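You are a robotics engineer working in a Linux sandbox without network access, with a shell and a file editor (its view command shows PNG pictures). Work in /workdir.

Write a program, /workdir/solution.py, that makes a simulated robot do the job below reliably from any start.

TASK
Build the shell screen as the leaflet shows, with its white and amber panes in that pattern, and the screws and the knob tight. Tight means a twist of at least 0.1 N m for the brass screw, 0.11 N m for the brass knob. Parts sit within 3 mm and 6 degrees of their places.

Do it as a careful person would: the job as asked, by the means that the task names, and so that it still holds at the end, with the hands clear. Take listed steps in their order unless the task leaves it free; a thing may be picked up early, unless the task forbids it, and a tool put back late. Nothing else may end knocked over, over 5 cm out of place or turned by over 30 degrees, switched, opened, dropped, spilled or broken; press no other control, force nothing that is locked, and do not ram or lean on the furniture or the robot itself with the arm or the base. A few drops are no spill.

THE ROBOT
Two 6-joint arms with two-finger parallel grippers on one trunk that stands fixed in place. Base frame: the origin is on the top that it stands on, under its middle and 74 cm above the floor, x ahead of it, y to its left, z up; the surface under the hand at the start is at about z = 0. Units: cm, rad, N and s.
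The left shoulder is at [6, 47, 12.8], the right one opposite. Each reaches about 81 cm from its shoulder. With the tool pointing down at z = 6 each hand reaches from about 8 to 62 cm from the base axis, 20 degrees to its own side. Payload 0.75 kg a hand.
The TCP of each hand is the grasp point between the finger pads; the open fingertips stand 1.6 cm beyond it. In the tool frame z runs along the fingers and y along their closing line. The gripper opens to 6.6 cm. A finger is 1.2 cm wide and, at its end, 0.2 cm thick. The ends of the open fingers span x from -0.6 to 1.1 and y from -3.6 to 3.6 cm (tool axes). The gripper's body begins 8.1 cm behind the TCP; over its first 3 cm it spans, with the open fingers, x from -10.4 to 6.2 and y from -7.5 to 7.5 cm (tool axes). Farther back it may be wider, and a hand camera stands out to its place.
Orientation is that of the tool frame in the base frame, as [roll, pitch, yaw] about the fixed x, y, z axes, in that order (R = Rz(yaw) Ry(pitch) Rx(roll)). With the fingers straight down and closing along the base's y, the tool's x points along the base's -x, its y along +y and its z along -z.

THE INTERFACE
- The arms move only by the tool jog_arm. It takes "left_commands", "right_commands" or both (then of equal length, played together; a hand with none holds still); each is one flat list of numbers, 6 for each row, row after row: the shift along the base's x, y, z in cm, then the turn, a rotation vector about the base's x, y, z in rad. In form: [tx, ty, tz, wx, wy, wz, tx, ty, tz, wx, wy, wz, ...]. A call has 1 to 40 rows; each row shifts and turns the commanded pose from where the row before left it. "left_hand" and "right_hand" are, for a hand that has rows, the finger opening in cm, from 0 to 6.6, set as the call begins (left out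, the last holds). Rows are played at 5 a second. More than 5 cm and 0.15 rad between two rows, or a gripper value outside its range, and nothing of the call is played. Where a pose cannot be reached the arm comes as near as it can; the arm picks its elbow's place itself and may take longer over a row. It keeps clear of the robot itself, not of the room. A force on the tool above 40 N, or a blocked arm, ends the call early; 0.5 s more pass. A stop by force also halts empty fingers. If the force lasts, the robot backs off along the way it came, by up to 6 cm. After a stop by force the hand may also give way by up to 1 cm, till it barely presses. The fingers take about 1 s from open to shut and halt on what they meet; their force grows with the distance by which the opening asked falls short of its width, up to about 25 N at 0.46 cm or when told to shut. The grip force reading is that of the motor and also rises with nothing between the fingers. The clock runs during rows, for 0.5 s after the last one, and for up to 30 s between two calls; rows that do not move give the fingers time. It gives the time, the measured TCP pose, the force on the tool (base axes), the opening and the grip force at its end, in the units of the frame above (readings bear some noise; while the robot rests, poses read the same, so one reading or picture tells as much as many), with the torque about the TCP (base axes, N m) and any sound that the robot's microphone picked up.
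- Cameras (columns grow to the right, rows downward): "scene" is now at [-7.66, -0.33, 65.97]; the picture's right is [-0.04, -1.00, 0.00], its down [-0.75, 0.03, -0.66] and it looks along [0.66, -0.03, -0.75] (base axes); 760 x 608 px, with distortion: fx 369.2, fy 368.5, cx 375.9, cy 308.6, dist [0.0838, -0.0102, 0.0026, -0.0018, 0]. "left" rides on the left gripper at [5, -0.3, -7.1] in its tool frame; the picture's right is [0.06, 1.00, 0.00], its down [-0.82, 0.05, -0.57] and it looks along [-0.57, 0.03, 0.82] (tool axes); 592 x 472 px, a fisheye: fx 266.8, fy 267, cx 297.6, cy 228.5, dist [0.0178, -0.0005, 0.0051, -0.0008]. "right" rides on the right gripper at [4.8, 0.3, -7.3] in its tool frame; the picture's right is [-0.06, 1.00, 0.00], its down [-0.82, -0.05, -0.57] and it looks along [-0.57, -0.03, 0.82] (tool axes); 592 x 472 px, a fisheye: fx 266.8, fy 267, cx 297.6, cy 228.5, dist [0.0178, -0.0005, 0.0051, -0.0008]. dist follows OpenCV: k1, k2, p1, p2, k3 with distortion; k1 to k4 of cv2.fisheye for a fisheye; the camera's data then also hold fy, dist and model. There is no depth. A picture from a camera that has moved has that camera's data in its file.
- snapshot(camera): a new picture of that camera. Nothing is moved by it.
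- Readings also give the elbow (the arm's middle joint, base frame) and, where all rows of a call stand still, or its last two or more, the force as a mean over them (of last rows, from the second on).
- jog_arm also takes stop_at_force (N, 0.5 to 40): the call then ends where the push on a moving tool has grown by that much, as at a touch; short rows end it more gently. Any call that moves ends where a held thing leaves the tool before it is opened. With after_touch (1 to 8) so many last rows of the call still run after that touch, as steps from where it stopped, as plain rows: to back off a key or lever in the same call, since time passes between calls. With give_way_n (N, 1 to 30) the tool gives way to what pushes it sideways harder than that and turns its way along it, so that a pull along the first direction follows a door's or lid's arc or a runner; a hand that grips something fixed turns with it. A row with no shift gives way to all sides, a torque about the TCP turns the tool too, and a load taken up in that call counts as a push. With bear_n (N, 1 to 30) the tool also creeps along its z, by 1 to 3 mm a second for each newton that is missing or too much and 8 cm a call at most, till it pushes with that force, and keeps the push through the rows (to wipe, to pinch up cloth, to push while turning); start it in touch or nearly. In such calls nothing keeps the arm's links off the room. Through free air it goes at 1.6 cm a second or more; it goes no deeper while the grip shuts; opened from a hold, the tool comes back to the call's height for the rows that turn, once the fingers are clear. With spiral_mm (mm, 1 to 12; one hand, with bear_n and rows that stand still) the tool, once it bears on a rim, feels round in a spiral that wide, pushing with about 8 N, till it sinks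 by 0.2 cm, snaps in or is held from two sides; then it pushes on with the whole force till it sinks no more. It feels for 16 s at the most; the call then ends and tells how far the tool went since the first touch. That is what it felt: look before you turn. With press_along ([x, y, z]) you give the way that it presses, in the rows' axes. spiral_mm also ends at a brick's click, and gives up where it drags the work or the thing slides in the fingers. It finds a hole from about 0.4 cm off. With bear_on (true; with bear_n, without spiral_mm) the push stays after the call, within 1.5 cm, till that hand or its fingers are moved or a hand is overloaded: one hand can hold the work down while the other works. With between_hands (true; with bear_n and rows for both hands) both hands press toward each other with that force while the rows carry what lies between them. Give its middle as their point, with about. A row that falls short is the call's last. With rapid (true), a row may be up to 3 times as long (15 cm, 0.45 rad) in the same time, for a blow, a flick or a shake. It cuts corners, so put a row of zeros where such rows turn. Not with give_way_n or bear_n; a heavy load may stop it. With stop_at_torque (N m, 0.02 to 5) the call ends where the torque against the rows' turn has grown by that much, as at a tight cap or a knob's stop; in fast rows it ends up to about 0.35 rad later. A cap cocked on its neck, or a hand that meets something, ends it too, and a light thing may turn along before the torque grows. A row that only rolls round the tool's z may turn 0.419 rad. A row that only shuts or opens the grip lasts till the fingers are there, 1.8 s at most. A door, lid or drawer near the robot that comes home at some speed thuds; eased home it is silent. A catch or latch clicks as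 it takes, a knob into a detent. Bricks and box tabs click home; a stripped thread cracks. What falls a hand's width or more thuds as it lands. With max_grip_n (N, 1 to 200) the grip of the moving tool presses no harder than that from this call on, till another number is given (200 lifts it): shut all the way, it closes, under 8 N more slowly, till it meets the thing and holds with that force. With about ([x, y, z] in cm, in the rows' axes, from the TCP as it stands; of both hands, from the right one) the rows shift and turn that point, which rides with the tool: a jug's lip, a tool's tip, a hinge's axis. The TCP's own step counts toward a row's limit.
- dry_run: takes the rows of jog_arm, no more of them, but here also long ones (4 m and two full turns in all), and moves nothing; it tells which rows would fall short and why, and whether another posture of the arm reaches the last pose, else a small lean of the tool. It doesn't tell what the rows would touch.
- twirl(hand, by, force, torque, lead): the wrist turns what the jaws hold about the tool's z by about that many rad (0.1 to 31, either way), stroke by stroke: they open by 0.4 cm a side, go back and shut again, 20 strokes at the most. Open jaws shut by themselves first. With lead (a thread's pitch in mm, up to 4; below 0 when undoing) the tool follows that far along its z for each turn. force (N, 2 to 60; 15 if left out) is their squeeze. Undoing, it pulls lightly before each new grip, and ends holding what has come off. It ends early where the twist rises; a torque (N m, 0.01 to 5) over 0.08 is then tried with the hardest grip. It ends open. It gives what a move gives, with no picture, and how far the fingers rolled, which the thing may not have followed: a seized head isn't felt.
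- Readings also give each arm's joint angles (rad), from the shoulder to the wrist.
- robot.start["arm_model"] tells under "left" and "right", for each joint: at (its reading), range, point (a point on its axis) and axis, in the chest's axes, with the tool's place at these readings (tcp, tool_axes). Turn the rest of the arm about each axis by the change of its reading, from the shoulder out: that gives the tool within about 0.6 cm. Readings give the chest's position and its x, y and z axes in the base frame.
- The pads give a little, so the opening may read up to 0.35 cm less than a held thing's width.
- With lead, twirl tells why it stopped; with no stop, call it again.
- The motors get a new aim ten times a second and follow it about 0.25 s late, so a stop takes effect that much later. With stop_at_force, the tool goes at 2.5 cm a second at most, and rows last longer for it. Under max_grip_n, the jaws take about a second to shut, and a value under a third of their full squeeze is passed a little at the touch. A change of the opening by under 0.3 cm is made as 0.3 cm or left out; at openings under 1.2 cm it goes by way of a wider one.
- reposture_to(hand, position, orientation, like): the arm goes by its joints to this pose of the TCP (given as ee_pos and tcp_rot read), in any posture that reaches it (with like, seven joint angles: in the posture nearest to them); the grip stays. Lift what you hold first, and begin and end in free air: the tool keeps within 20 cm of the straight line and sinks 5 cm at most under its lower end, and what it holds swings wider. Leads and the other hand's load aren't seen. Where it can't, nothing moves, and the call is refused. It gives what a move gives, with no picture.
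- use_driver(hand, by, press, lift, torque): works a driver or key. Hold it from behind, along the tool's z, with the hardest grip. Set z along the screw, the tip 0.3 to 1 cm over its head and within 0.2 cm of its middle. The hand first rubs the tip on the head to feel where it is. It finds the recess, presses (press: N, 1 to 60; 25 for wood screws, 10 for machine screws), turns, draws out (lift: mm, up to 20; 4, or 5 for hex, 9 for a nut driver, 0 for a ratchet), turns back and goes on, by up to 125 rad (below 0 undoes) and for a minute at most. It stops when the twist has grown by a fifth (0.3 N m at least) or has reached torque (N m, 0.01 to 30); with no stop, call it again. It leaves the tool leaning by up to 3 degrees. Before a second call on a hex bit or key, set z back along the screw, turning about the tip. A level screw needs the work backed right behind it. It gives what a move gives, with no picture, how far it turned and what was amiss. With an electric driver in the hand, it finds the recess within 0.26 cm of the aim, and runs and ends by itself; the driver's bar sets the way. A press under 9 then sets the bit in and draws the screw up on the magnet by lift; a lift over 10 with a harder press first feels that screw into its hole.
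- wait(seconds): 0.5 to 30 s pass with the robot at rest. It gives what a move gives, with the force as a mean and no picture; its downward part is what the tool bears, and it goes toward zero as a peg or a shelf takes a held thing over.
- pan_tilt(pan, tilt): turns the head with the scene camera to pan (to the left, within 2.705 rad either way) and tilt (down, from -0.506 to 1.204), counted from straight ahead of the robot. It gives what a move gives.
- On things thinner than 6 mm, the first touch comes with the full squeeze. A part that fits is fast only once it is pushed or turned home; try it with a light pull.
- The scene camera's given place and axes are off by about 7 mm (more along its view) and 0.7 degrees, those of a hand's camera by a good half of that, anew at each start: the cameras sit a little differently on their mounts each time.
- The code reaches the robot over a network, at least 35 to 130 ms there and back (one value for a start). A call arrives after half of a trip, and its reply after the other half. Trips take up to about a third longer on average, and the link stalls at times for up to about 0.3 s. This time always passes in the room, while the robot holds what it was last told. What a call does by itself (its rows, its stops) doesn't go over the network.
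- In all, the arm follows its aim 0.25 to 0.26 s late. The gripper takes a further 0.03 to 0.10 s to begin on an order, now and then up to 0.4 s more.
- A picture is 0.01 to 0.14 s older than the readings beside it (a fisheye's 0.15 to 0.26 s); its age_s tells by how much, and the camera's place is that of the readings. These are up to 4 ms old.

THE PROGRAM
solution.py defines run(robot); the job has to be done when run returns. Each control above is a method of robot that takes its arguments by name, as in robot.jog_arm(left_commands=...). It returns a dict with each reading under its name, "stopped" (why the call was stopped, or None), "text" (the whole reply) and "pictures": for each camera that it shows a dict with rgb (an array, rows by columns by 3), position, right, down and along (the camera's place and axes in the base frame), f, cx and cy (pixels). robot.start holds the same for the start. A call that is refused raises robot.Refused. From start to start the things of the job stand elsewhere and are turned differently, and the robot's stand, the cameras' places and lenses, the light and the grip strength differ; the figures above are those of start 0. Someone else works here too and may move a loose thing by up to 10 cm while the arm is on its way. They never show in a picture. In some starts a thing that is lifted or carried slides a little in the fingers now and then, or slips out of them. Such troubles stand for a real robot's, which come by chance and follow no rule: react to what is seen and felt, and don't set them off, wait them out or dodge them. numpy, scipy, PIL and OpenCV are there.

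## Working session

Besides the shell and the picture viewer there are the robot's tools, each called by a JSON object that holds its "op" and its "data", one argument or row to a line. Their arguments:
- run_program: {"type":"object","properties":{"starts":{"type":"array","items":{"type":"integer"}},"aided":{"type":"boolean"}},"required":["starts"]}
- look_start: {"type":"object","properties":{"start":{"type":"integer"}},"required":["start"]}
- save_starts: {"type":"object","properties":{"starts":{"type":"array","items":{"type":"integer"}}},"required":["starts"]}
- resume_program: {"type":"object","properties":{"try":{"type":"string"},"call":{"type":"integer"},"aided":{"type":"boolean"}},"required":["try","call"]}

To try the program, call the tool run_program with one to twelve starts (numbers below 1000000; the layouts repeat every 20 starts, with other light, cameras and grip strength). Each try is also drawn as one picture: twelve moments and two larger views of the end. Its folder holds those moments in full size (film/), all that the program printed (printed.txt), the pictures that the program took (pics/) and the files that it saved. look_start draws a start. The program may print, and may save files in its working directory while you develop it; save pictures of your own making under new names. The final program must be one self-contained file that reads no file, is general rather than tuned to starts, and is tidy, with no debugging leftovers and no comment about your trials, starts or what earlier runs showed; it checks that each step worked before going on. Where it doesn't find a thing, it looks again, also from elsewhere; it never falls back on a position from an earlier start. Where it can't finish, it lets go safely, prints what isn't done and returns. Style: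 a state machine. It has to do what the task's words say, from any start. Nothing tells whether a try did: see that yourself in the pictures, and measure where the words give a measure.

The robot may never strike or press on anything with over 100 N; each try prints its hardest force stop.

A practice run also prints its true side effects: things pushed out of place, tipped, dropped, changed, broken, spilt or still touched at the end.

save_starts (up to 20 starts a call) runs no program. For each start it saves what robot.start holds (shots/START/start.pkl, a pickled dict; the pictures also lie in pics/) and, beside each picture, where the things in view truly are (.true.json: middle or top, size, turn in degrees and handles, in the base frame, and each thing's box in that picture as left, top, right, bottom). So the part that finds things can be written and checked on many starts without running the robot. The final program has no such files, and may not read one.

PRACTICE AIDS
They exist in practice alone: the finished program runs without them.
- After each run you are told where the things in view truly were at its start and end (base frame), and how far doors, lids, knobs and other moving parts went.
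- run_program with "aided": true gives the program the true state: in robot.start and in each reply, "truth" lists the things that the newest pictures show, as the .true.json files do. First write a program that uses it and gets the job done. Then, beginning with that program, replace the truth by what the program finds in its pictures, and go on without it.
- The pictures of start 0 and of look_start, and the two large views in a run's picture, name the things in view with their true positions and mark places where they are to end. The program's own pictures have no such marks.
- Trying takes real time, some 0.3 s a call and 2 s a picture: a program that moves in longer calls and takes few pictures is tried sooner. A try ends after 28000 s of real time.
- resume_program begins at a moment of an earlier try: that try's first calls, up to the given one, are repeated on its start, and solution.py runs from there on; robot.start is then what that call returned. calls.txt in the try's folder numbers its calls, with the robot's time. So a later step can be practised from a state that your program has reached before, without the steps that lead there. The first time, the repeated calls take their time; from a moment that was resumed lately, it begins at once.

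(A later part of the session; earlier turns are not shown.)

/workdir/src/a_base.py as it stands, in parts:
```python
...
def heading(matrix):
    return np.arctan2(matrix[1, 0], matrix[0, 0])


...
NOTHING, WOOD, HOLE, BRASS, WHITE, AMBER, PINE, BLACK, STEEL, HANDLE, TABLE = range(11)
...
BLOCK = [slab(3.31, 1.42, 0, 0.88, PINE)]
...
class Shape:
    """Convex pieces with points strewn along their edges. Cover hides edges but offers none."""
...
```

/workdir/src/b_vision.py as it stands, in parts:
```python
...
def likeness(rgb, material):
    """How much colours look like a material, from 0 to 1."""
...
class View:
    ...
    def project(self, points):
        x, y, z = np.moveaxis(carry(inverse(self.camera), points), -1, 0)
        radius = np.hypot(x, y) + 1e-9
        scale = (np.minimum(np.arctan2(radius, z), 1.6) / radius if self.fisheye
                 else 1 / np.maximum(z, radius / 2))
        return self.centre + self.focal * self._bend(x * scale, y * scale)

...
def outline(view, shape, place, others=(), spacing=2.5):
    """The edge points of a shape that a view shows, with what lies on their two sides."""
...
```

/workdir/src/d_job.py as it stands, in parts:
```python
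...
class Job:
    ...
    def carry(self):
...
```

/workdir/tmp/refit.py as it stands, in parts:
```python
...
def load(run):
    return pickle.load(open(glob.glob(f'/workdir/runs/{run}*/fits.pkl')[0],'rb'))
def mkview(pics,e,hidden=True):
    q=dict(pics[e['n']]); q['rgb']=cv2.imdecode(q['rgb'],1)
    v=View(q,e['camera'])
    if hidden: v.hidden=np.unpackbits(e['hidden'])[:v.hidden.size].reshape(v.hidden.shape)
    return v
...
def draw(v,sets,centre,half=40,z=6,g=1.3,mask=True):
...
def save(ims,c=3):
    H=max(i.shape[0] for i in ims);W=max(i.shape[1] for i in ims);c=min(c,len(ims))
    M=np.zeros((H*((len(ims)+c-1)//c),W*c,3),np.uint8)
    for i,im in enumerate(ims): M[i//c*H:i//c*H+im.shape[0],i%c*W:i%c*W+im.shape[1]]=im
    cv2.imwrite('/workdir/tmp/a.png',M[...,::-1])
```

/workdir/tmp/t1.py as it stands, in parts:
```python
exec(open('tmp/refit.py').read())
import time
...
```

View /workdir/tmp/b.png

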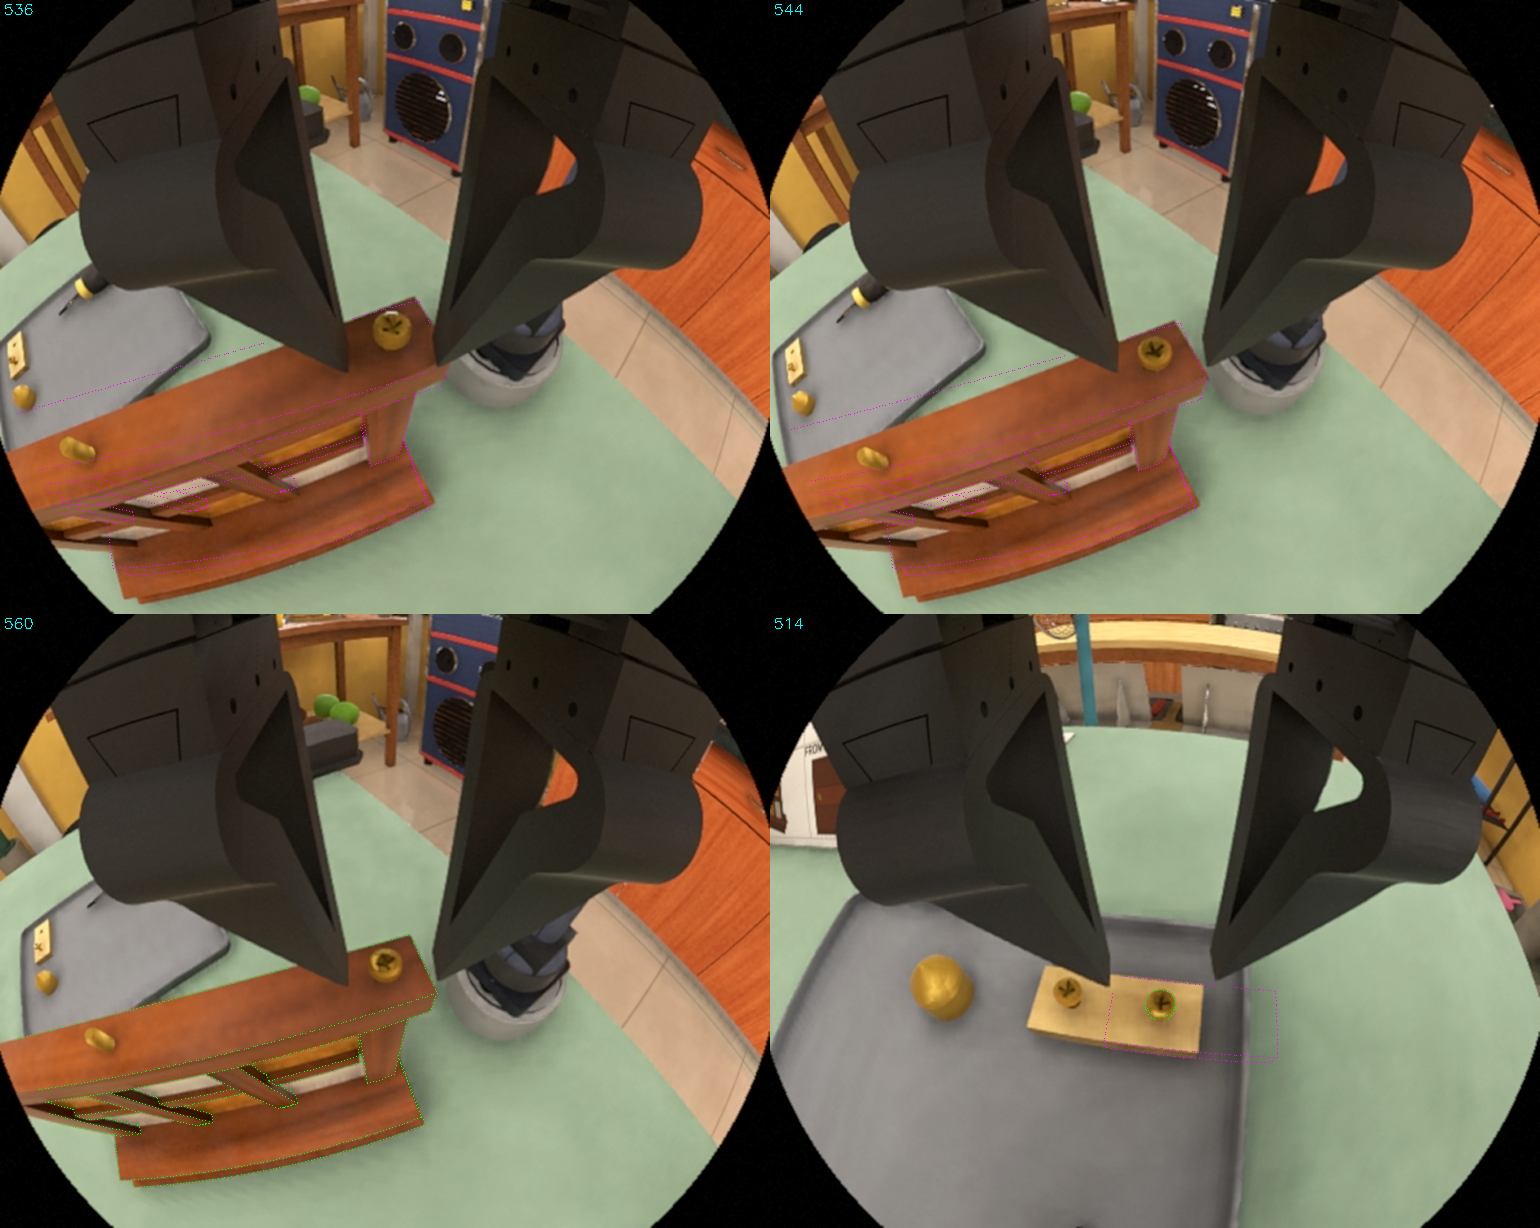

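View /workdir/tmp/a.png

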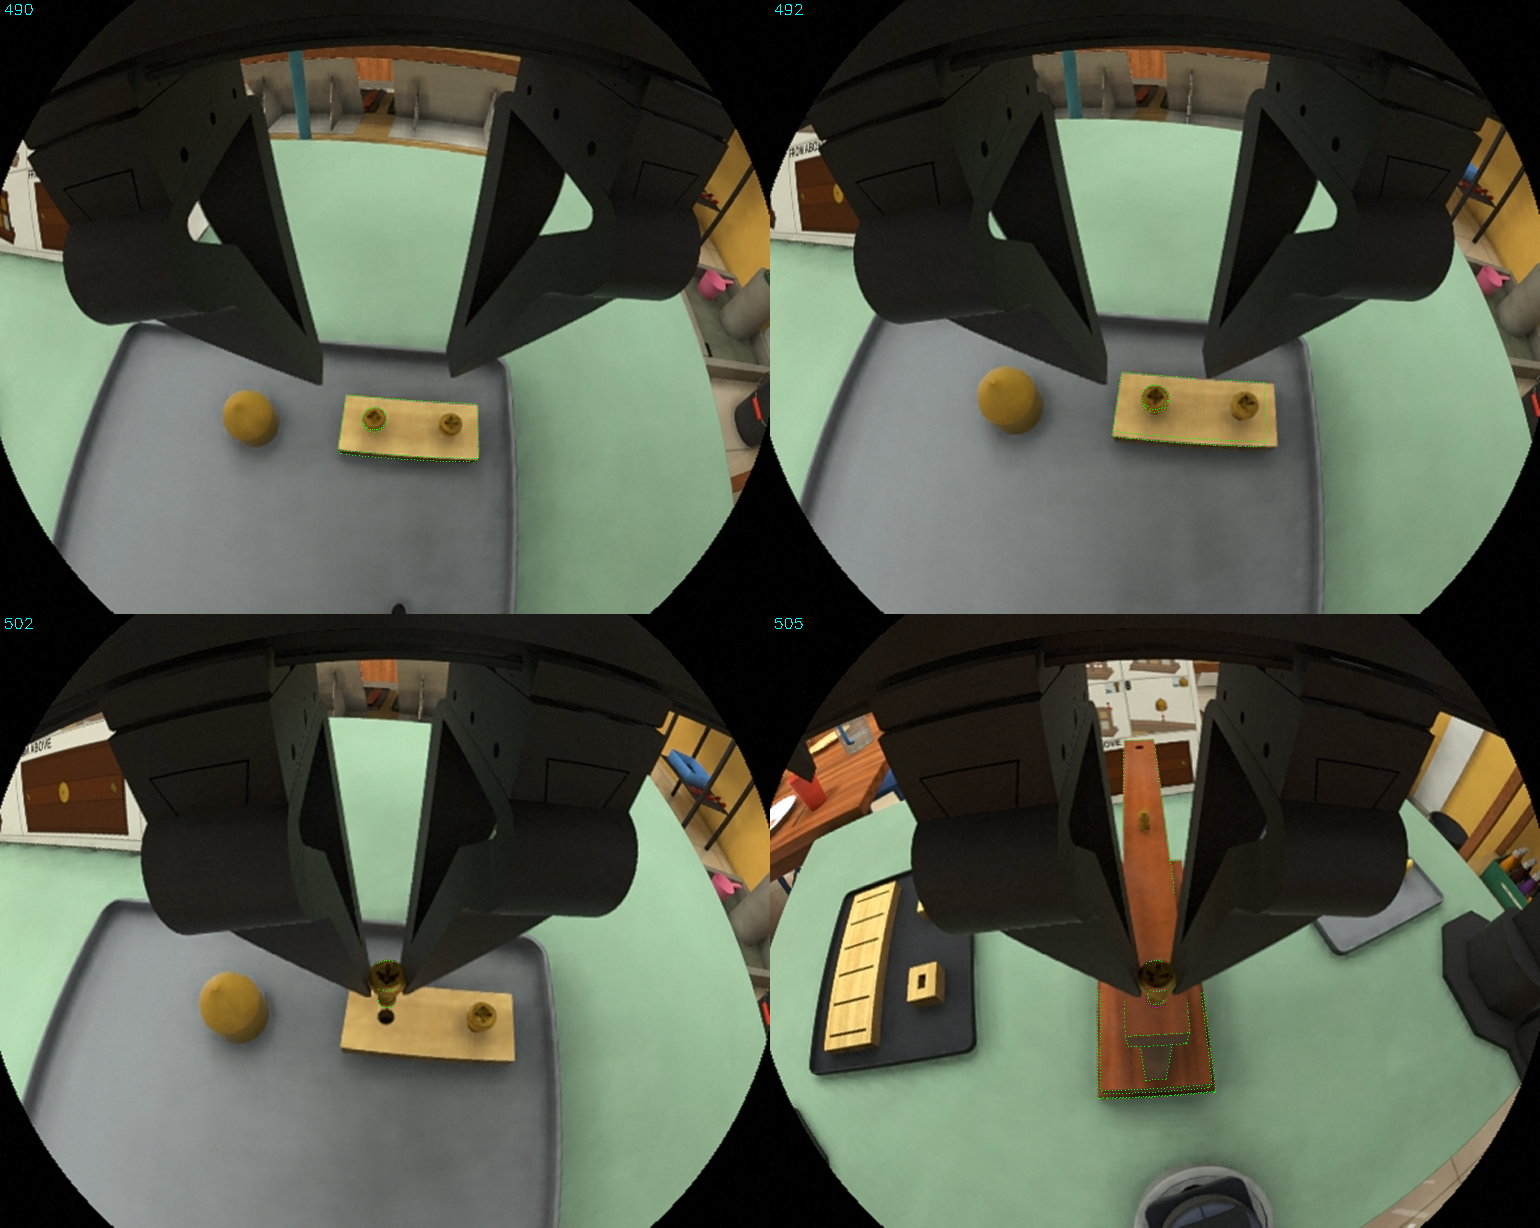

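```bash
cd /workdir; cat > tmp/t2.py <<'E'
exec(open('tmp/refit.py').read())
ims=[]
for run,n in (('034_start8',510),('034_start4',488),('034_start6',485),('034_start6',497)):
    pics,log=load(run)
    ns=sorted({e['n'] for e in log if e['name']=='BLOCK' and pics[e['n']]['model']!='fisheye'})
    n=min(ns,key=lambda k:abs(k-n))
    es=[e for e in log if e['n']==n]
    v=mkview(pics,es[0]); sets=[]
    for e in es:
        print(run,n,e['name'],e['guess'][:2,3].round(1),'%.0f'%np.degrees(heading(e['guess'])),'->',e['pose'][:3,3].round(2),'%.0f'%np.degrees(heading(e['pose'])),'%.2f'%e['score'])
        if e['name']=='BLOCK':
            o=outline(v,Shape(BLOCK),e['pose']); sets.append((v.project(carry(e['pose'],o.points)),(0,255,0)))
    c=v.project(np.array([36,-36,0.]))
    ims.append(draw(v,sets,c,60,6,1.2,False))
    v2=mkview(pics,es[0]); v2.rgb=np.repeat(255*likeness(v.rgb,PINE)[...,None],3,2); ims.append(draw(v2,[],c,60,6,1,False))
save(ims[:6],2)
E
python3 tmp/t2.py
```

```text
034_start8 510 BLOCK [ 43.8 -35. ] -86 -> [ 43.88 -34.87   0.41] -86 0.96
034_start8 510 2 [ 43.8 -33.1] -86 -> [ 43.77 -33.06   0.41] -86 0.82
034_start8 510 2 [ 44.  -36.6] -86 -> [ 43.98 -36.6    0.41] -86 0.87
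034_start8 510 BLOCK [ 29.5 -36.8] 6 -> [ 29.88 -36.65   0.41] 7 0.33
034_start8 510 2 [ 28.2 -36.9] 7 -> [ 28.07 -36.89   0.41] 7 0.31
034_start8 510 2 [ 31.6 -36.4] 7 -> [ 31.59 -36.43   0.41] 7 0.24
034_start8 510 BLOCK [ 42.8 -27. ] -22 -> [ 42.83 -26.61   0.39] -22 0.11
034_start8 510 2 [ 41.2 -26. ] -22 -> [ 41.1  -25.92   0.39] -22 0.26
034_start8 510 2 [ 44.5 -27.3] -22 -> [ 44.44 -27.25   0.39] -22 0.04
034_start8 510 BLOCK [ 25.8 -36. ] -30 -> [ 25.98 -36.1    0.41] -29 0.24
034_start8 510 2 [ 24.5 -35.2] -29 -> [ 24.46 -35.25   0.41] -29 0.03
034_start8 510 2 [ 27.5 -37. ] -29 -> [ 27.52 -36.91   0.41] -29 0.65
034_start8 510 BLOCK [ 44.5 -38.8] -78 -> [ 44.26 -38.13   0.37] -82 0.50
034_start8 510 2 [ 44.  -36.4] -82 -> [ 43.97 -36.5    0.37] -82 0.87
034_start8 510 2 [ 44.5 -39.9] -82 -> [ 44.49 -39.86   0.37] -82 0.01
034_start4 488 BLOCK [ 43.2 -40.5] -86 -> [ 43.12 -40.45   0.4 ] -86 0.91
034_start4 488 2 [ 43.  -38.7] -86 -> [ 42.98 -38.68   0.39] -86 0.90
034_start4 488 2 [ 43.2 -42.2] -86 -> [ 43.24 -42.2    0.4 ] -86 0.80
034_start4 488 BLOCK [ 28.8 -42.2] 6 -> [ 28.16 -42.38   0.38] 7 0.40
034_start4 488 2 [ 26.4 -42.6] 7 -> [ 26.35 -42.69   0.39] 7 0.62
034_start4 488 2 [ 29.9 -42.2] 7 -> [ 29.9  -42.17   0.38] 7 0.12
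034_start4 488 BLOCK [ 42.  -32.5] -22 -> [ 42.04 -32.36   0.4 ] -21 0.18
034_start4 488 2 [ 40.4 -31.7] -21 -> [ 40.39 -31.7    0.4 ] -21 0.22
034_start4 488 2 [ 43.7 -33. ] -21 -> [ 43.66 -33.     0.4 ] -21 0.08
034_start4 488 BLOCK [ 25.  -41.5] -30 -> [ 25.16 -41.52   0.41] -28 0.25
034_start4 488 2 [ 23.6 -40.7] -28 -> [ 23.63 -40.69   0.41] -28 0.03
034_start4 488 2 [ 26.7 -42.3] -28 -> [ 26.74 -42.33   0.41] -28 0.41
034_start4 488 BLOCK [ 32.5 -43. ] -54 -> [ 32.14 -43.35   0.4 ] -52 0.10
034_start4 488 2 [ 31.1 -42. ] -52 -> [ 31.06 -41.97   0.4 ] -52 0.08
034_start4 488 2 [ 33.2 -44.7] -52 -> [ 33.22 -44.72   0.4 ] -52 0.01
034_start6 485 BLOCK [ 42.8 -38. ] -90 -> [ 42.76 -38.06   0.41] -89 0.94
034_start6 485 2 [ 42.7 -36.3] -89 -> [ 42.75 -36.32   0.41] -89 0.00
034_start6 485 2 [ 42.8 -39.8] -89 -> [ 42.78 -39.81   0.41] -89 0.00
034_start6 485 BLOCK [ 28.5 -39.2] 2 -> [ 27.87 -39.2    0.37] 2 0.34
034_start6 485 2 [ 26.1 -39.3] 2 -> [ 26.06 -39.35   0.38] 2 0.35
034_start6 485 2 [ 29.6 -39.1] 2 -> [ 29.6  -39.15   0.37] 2 0.18
034_start6 485 BLOCK [ 42.2 -30.2] -26 -> [ 42.42 -29.91   0.4 ] -26 0.25
034_start6 485 2 [ 40.8 -29.2] -26 -> [ 40.83 -29.11   0.4 ] -26 0.10
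034_start6 485 2 [ 44.  -30.7] -26 -> [ 43.98 -30.67   0.4 ] -26 0.04
034_start6 485 BLOCK [ 24.8 -38.5] -30 -> [ 24.88 -38.36   0.4 ] -29 0.25
034_start6 485 2 [ 23.4 -37.5] -29 -> [ 23.36 -37.51   0.4 ] -29 0.01
034_start6 485 2 [ 26.4 -39.2] -29 -> [ 26.41 -39.21   0.4 ] -29 0.43
034_start6 485 BLOCK [ 33.  -38.8] 6 -> [ 33.12 -38.67   0.4 ] 6 0.14
034_start6 485 2 [ 31.4 -38.9] 6 -> [ 31.38 -38.85   0.4 ] 6 0.11
034_start6 485 2 [ 34.9 -38.5] 6 -> [ 34.86 -38.49   0.4 ] 6 0.00
034_start6 497 BLOCK [ 43.8 -37.8] -90 -> [ 43.8  -37.8    0.41] -86 0.84
034_start6 497 2 [ 43.7 -36.1] -86 -> [ 43.69 -36.03   0.4 ] -86 0.43
034_start6 497 2 [ 43.9 -39.5] -86 -> [ 43.88 -39.58   0.41] -86 0.66
034_start6 497 BLOCK [ 29.5 -39. ] 6 -> [ 28.9  -39.     0.38] 6 0.35
034_start6 497 2 [ 27.2 -39.2] 6 -> [ 27.09 -39.34   0.38] 6 0.26
034_start6 497 2 [ 30.6 -38.8] 6 -> [ 30.63 -38.8    0.38] 6 0.16
034_start6 497 BLOCK [ 43.8 -30.2] -26 -> [ 43.99 -30.11   0.41] -27 0.10
034_start6 497 2 [ 42.4 -29.3] -27 -> [ 42.4  -29.34   0.41] -27 0.20
034_start6 497 2 [ 45.6 -30.9] -27 -> [ 45.55 -30.89   0.41] -27 0.05
034_start6 497 BLOCK [ 25.8 -38.2] -30 -> [ 25.97 -38.24   0.41] -29 0.26
034_start6 497 2 [ 24.4 -37.4] -29 -> [ 24.45 -37.39   0.41] -29 0.01
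034_start6 497 2 [ 27.5 -39.1] -29 -> [ 27.49 -39.04   0.41] -29 0.59
034_start6 497 BLOCK [ 34.  -38.5] 6 -> [ 34.16 -38.38   0.4 ] 6 0.14
034_start6 497 2 [ 32.4 -38.6] 6 -> [ 32.42 -38.57   0.4 ] 6 0.09
034_start6 497 2 [ 35.9 -38.2] 6 -> [ 35.89 -38.2    0.4 ] 6 0.01
```

View /workdir/tmp/a.png

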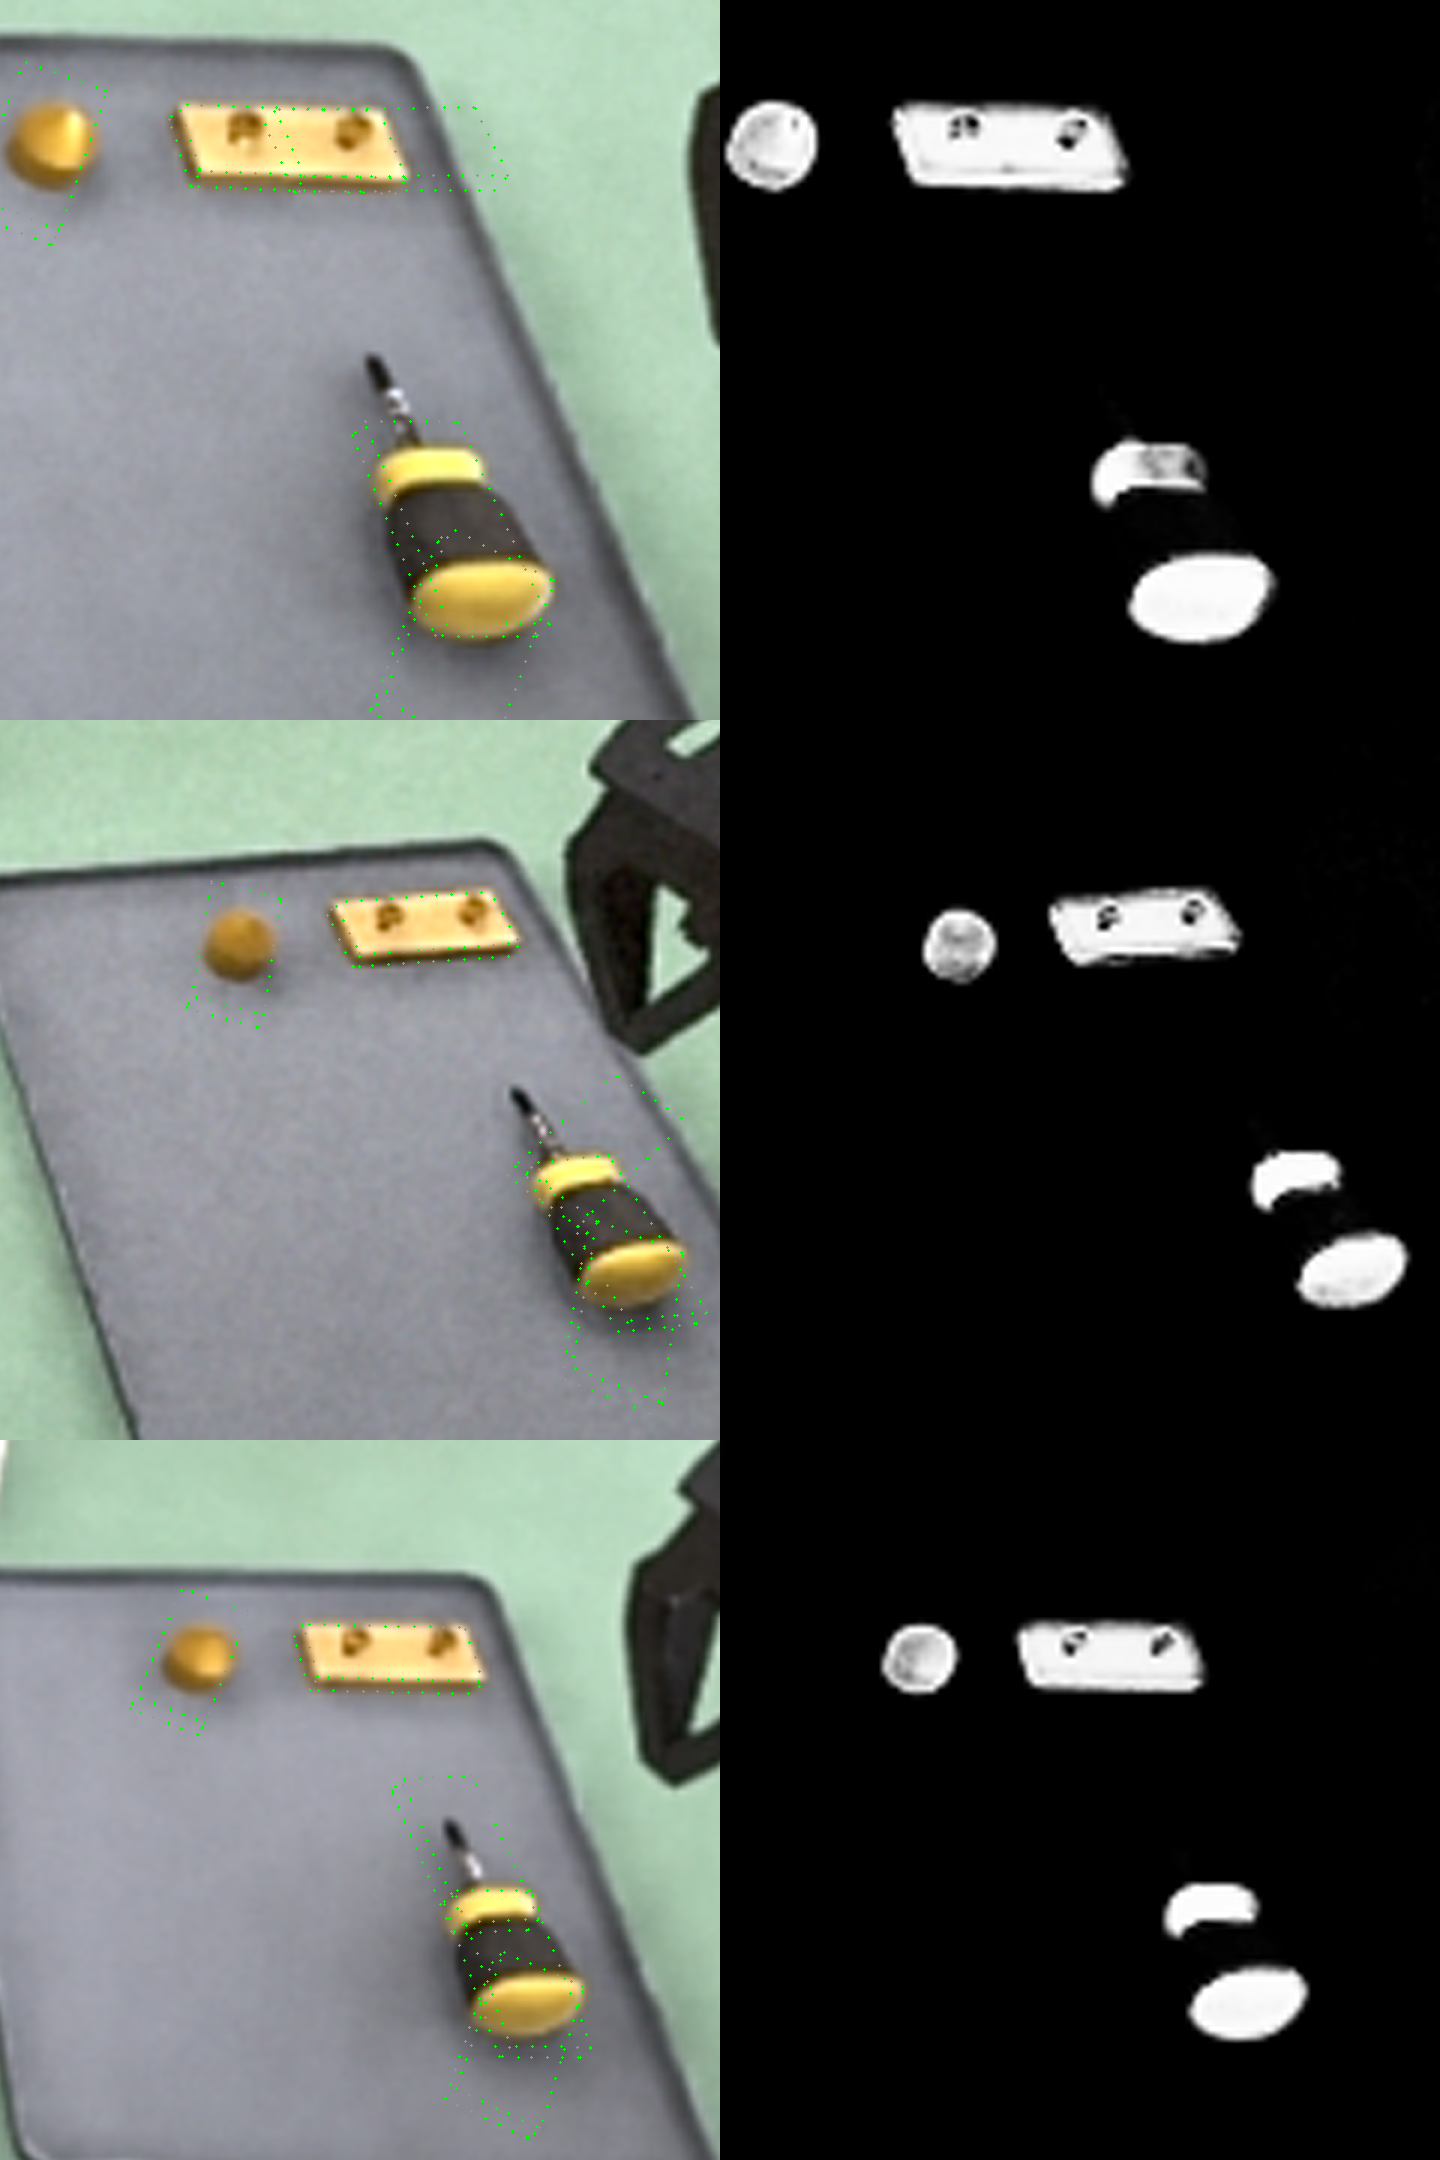

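```bash
cd /workdir; python3 tmp/fv.py 034_start4 105 111 -c 2 -z 3 --crop 150,60,450,400 -g 1.2; for s in 8 9 4 6; do grep -A4 "CHECK step" runs/034_start$s/printed.txt | grep " fit " | grep -v "fit [0-9][0-9] \|FRAME" | awk '{print $3,$5,$9,$10,$11}' | tr '\n' ';'; echo; done; echo; for k in HOLDER RACK BLOCK; do echo $k; cat runs/034_*/printed.txt | grep " fit $k" | awk '{print $5}' | tr '\n' ' '; echo; done
```

```text
POST 0.92 [0.03 -0.00 -0.03|0.1;POST 0.88 [-0.02 0.00 -0.04|0.0;1 0.81 [-0.00 -0.00 0.02|-0.0;1 0.74 [0.00 -0.00 -0.01|-0.0;1 0.77 [0.00 0.00 0.02|0.0;BAR 0.83 [-0.00 -0.00 0.07|0.1;BAR 0.90 [-0.01 0.00 0.03|0.1;BAR 0.81 [0.00 -0.00 0.01|0.0;1 0.79 [-0.00 -0.00 0.11|-0.0;1 0.80 [0.00 -0.00 0.04|-0.0;1 0.92 [0.00 0.01 0.04|0.1;RAIL 0.90 [0.02 0.01 0.01|-0.2;
POST 0.95 [-0.02 0.00 -0.05|-0.0;POST 0.99 [0.04 0.00 -0.07|-0.1;1 0.61 [-0.00 -0.00 -0.00|0.0;1 0.78 [0.00 -0.00 -0.02|-0.0;1 0.89 [-0.00 -0.00 -0.01|-0.0;BAR 0.86 [0.00 -0.00 0.04|0.0;BAR 0.76 [-0.02 0.00 -0.01|0.0;BAR 0.80 [-0.01 0.00 0.04|0.0;1 0.80 [-0.00 -0.00 -0.03|-0.0;1 0.85 [0.00 0.00 0.03|0.0;
POST 0.95 [0.00 -0.01 -0.02|0.1;POST 0.85 [-0.00 -0.01 0.51|0.1;POST 0.89 [-0.01 -0.01 0.25|0.1;1 0.54 [-0.00 0.00 0.05|0.0;1 0.90 [0.00 -0.00 -0.05|0.0;1 0.69 [0.00 -0.00 0.04|-0.0;BAR 0.88 [0.00 -0.00 0.05|-0.1;BAR 0.82 [-0.01 0.00 0.00|-0.0;BAR 0.79 [0.02 -0.00 0.03|-0.0;1 0.77 [0.00 0.00 0.12|-0.0;1 0.75 [-0.00 -0.01 0.00|-0.1;1 0.89 [-0.00 0.00 -0.01|0.0;RAIL 0.92 [0.01 0.01 -0.01|-0.2;
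POST 0.98 [-0.02 -0.01 -0.03|0.1;POST 0.93 [-0.02 -0.00 -0.06|0.1;1 0.83 [-0.00 -0.00 -0.01|-0.0;1 0.89 [0.00 -0.00 -0.01|-0.0;1 0.84 [0.00 0.00 0.02|0.0;BAR 0.83 [-0.00 0.00 0.04|0.1;BAR 0.91 [0.01 0.00 -0.02|0.1;BAR 0.80 [-0.01 0.00 0.02|0.0;1 0.86 [0.00 -0.00 0.09|-0.1;1 0.87 [0.01 -0.01 0.06|-0.1;1 0.87 [0.00 -0.00 -0.01|-0.0;RAIL 0.92 [0.01 0.01 -0.02|-0.2;SCREW 0.95 [-0.02 -0.03 -0.02|0.1;

HOLDER
0.28 0.27 0.33 0.29 0.66 0.73 0.63 0.76 0.81 0.83 0.68 0.79 0.43 0.73 0.57 0.77 
RACK
0.77 0.60 0.70 0.65 0.56 0.37 0.90 0.75 0.33 0.26 0.32 0.29 0.63 0.60 0.74 0.67 0.81 0.57 0.89 0.85 0.92 0.90 0.92 0.90 0.72 0.71 0.77 0.77 0.86 0.73 0.82 0.81 0.79 0.83 0.79 0.76 0.79 0.69 0.73 0.59 0.81 0.78 0.79 0.76 0.47 0.36 0.42 0.40 
BLOCK
0.70 0.81 0.17 0.10 0.69 0.98 0.75 0.97 0.39 0.45 
```

View /workdir/tmp/a.png

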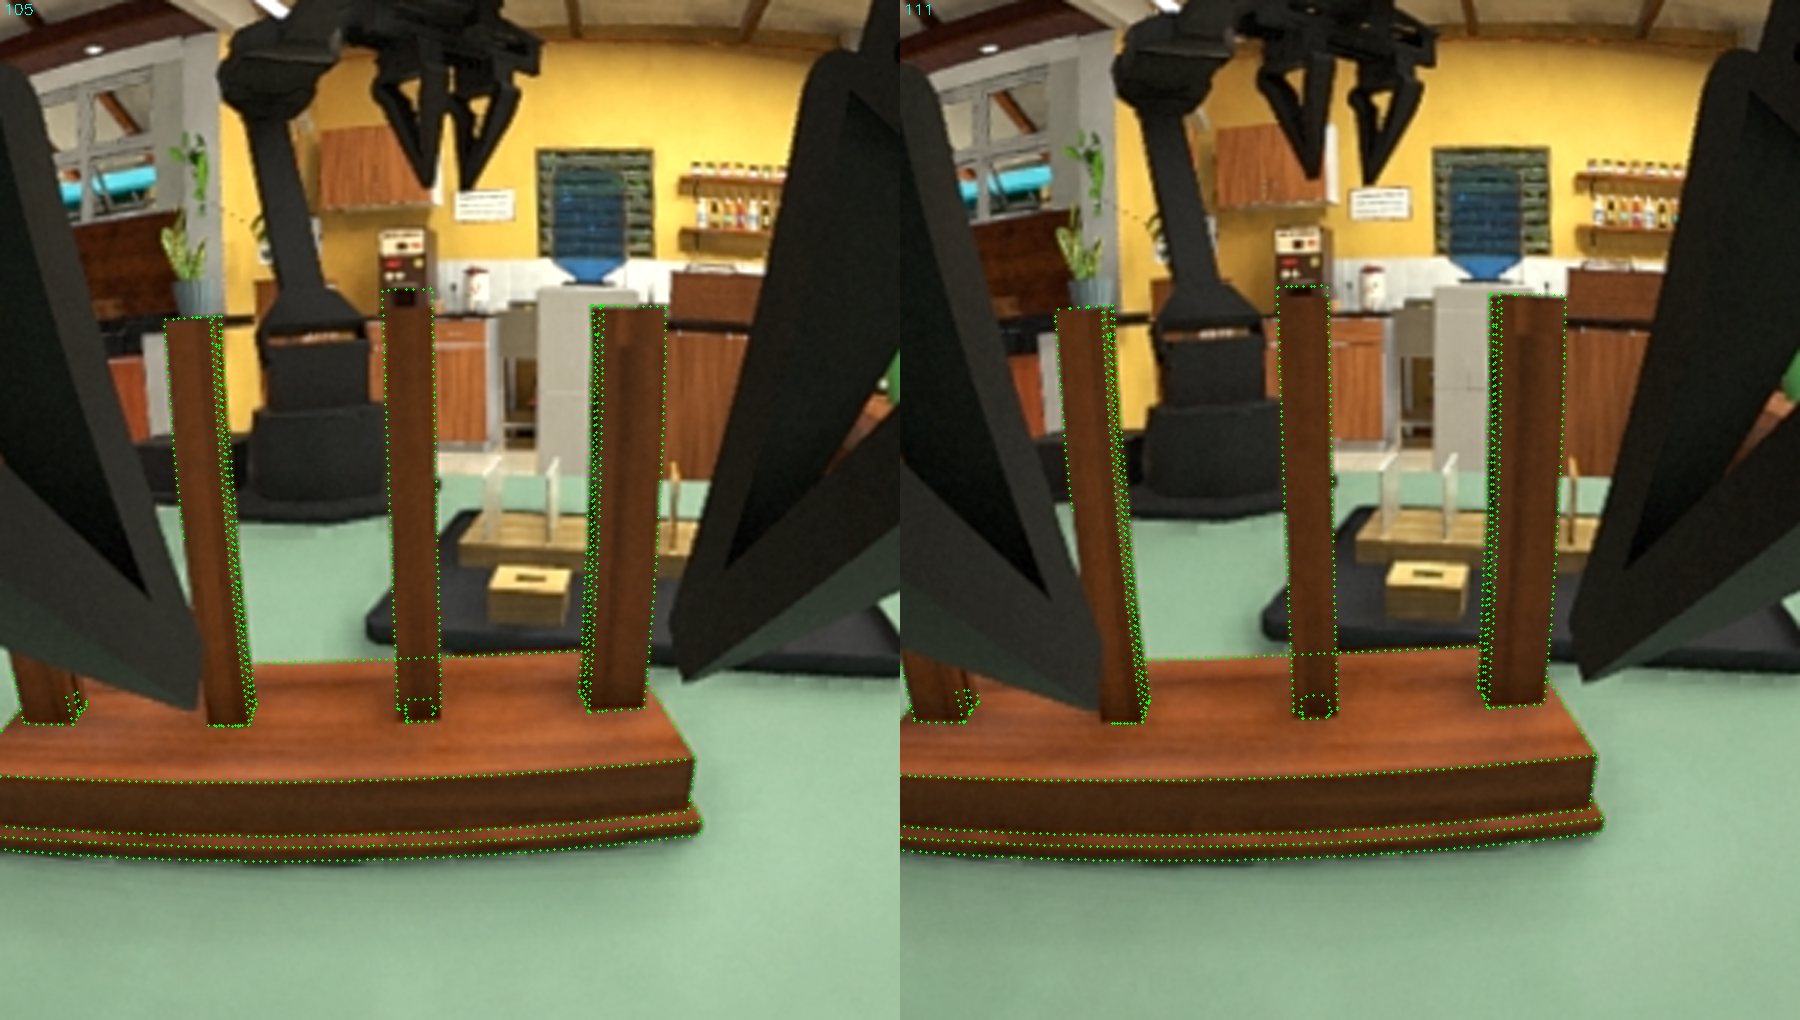

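```bash
cd /workdir && wc -l src/*.py
```

```text
  226 src/a_base.py
  265 src/b_vision.py
  324 src/c_arm.py
  662 src/d_job.py
   81 src/dev.py
   25 src/t_search.py
   24 src/t_tow.py
   38 src/x1.py
   49 src/x2.py
   55 src/x3.py
   27 src/x4.py
   96 src/x5.py
    4 src/x6.py
 1876 total
```

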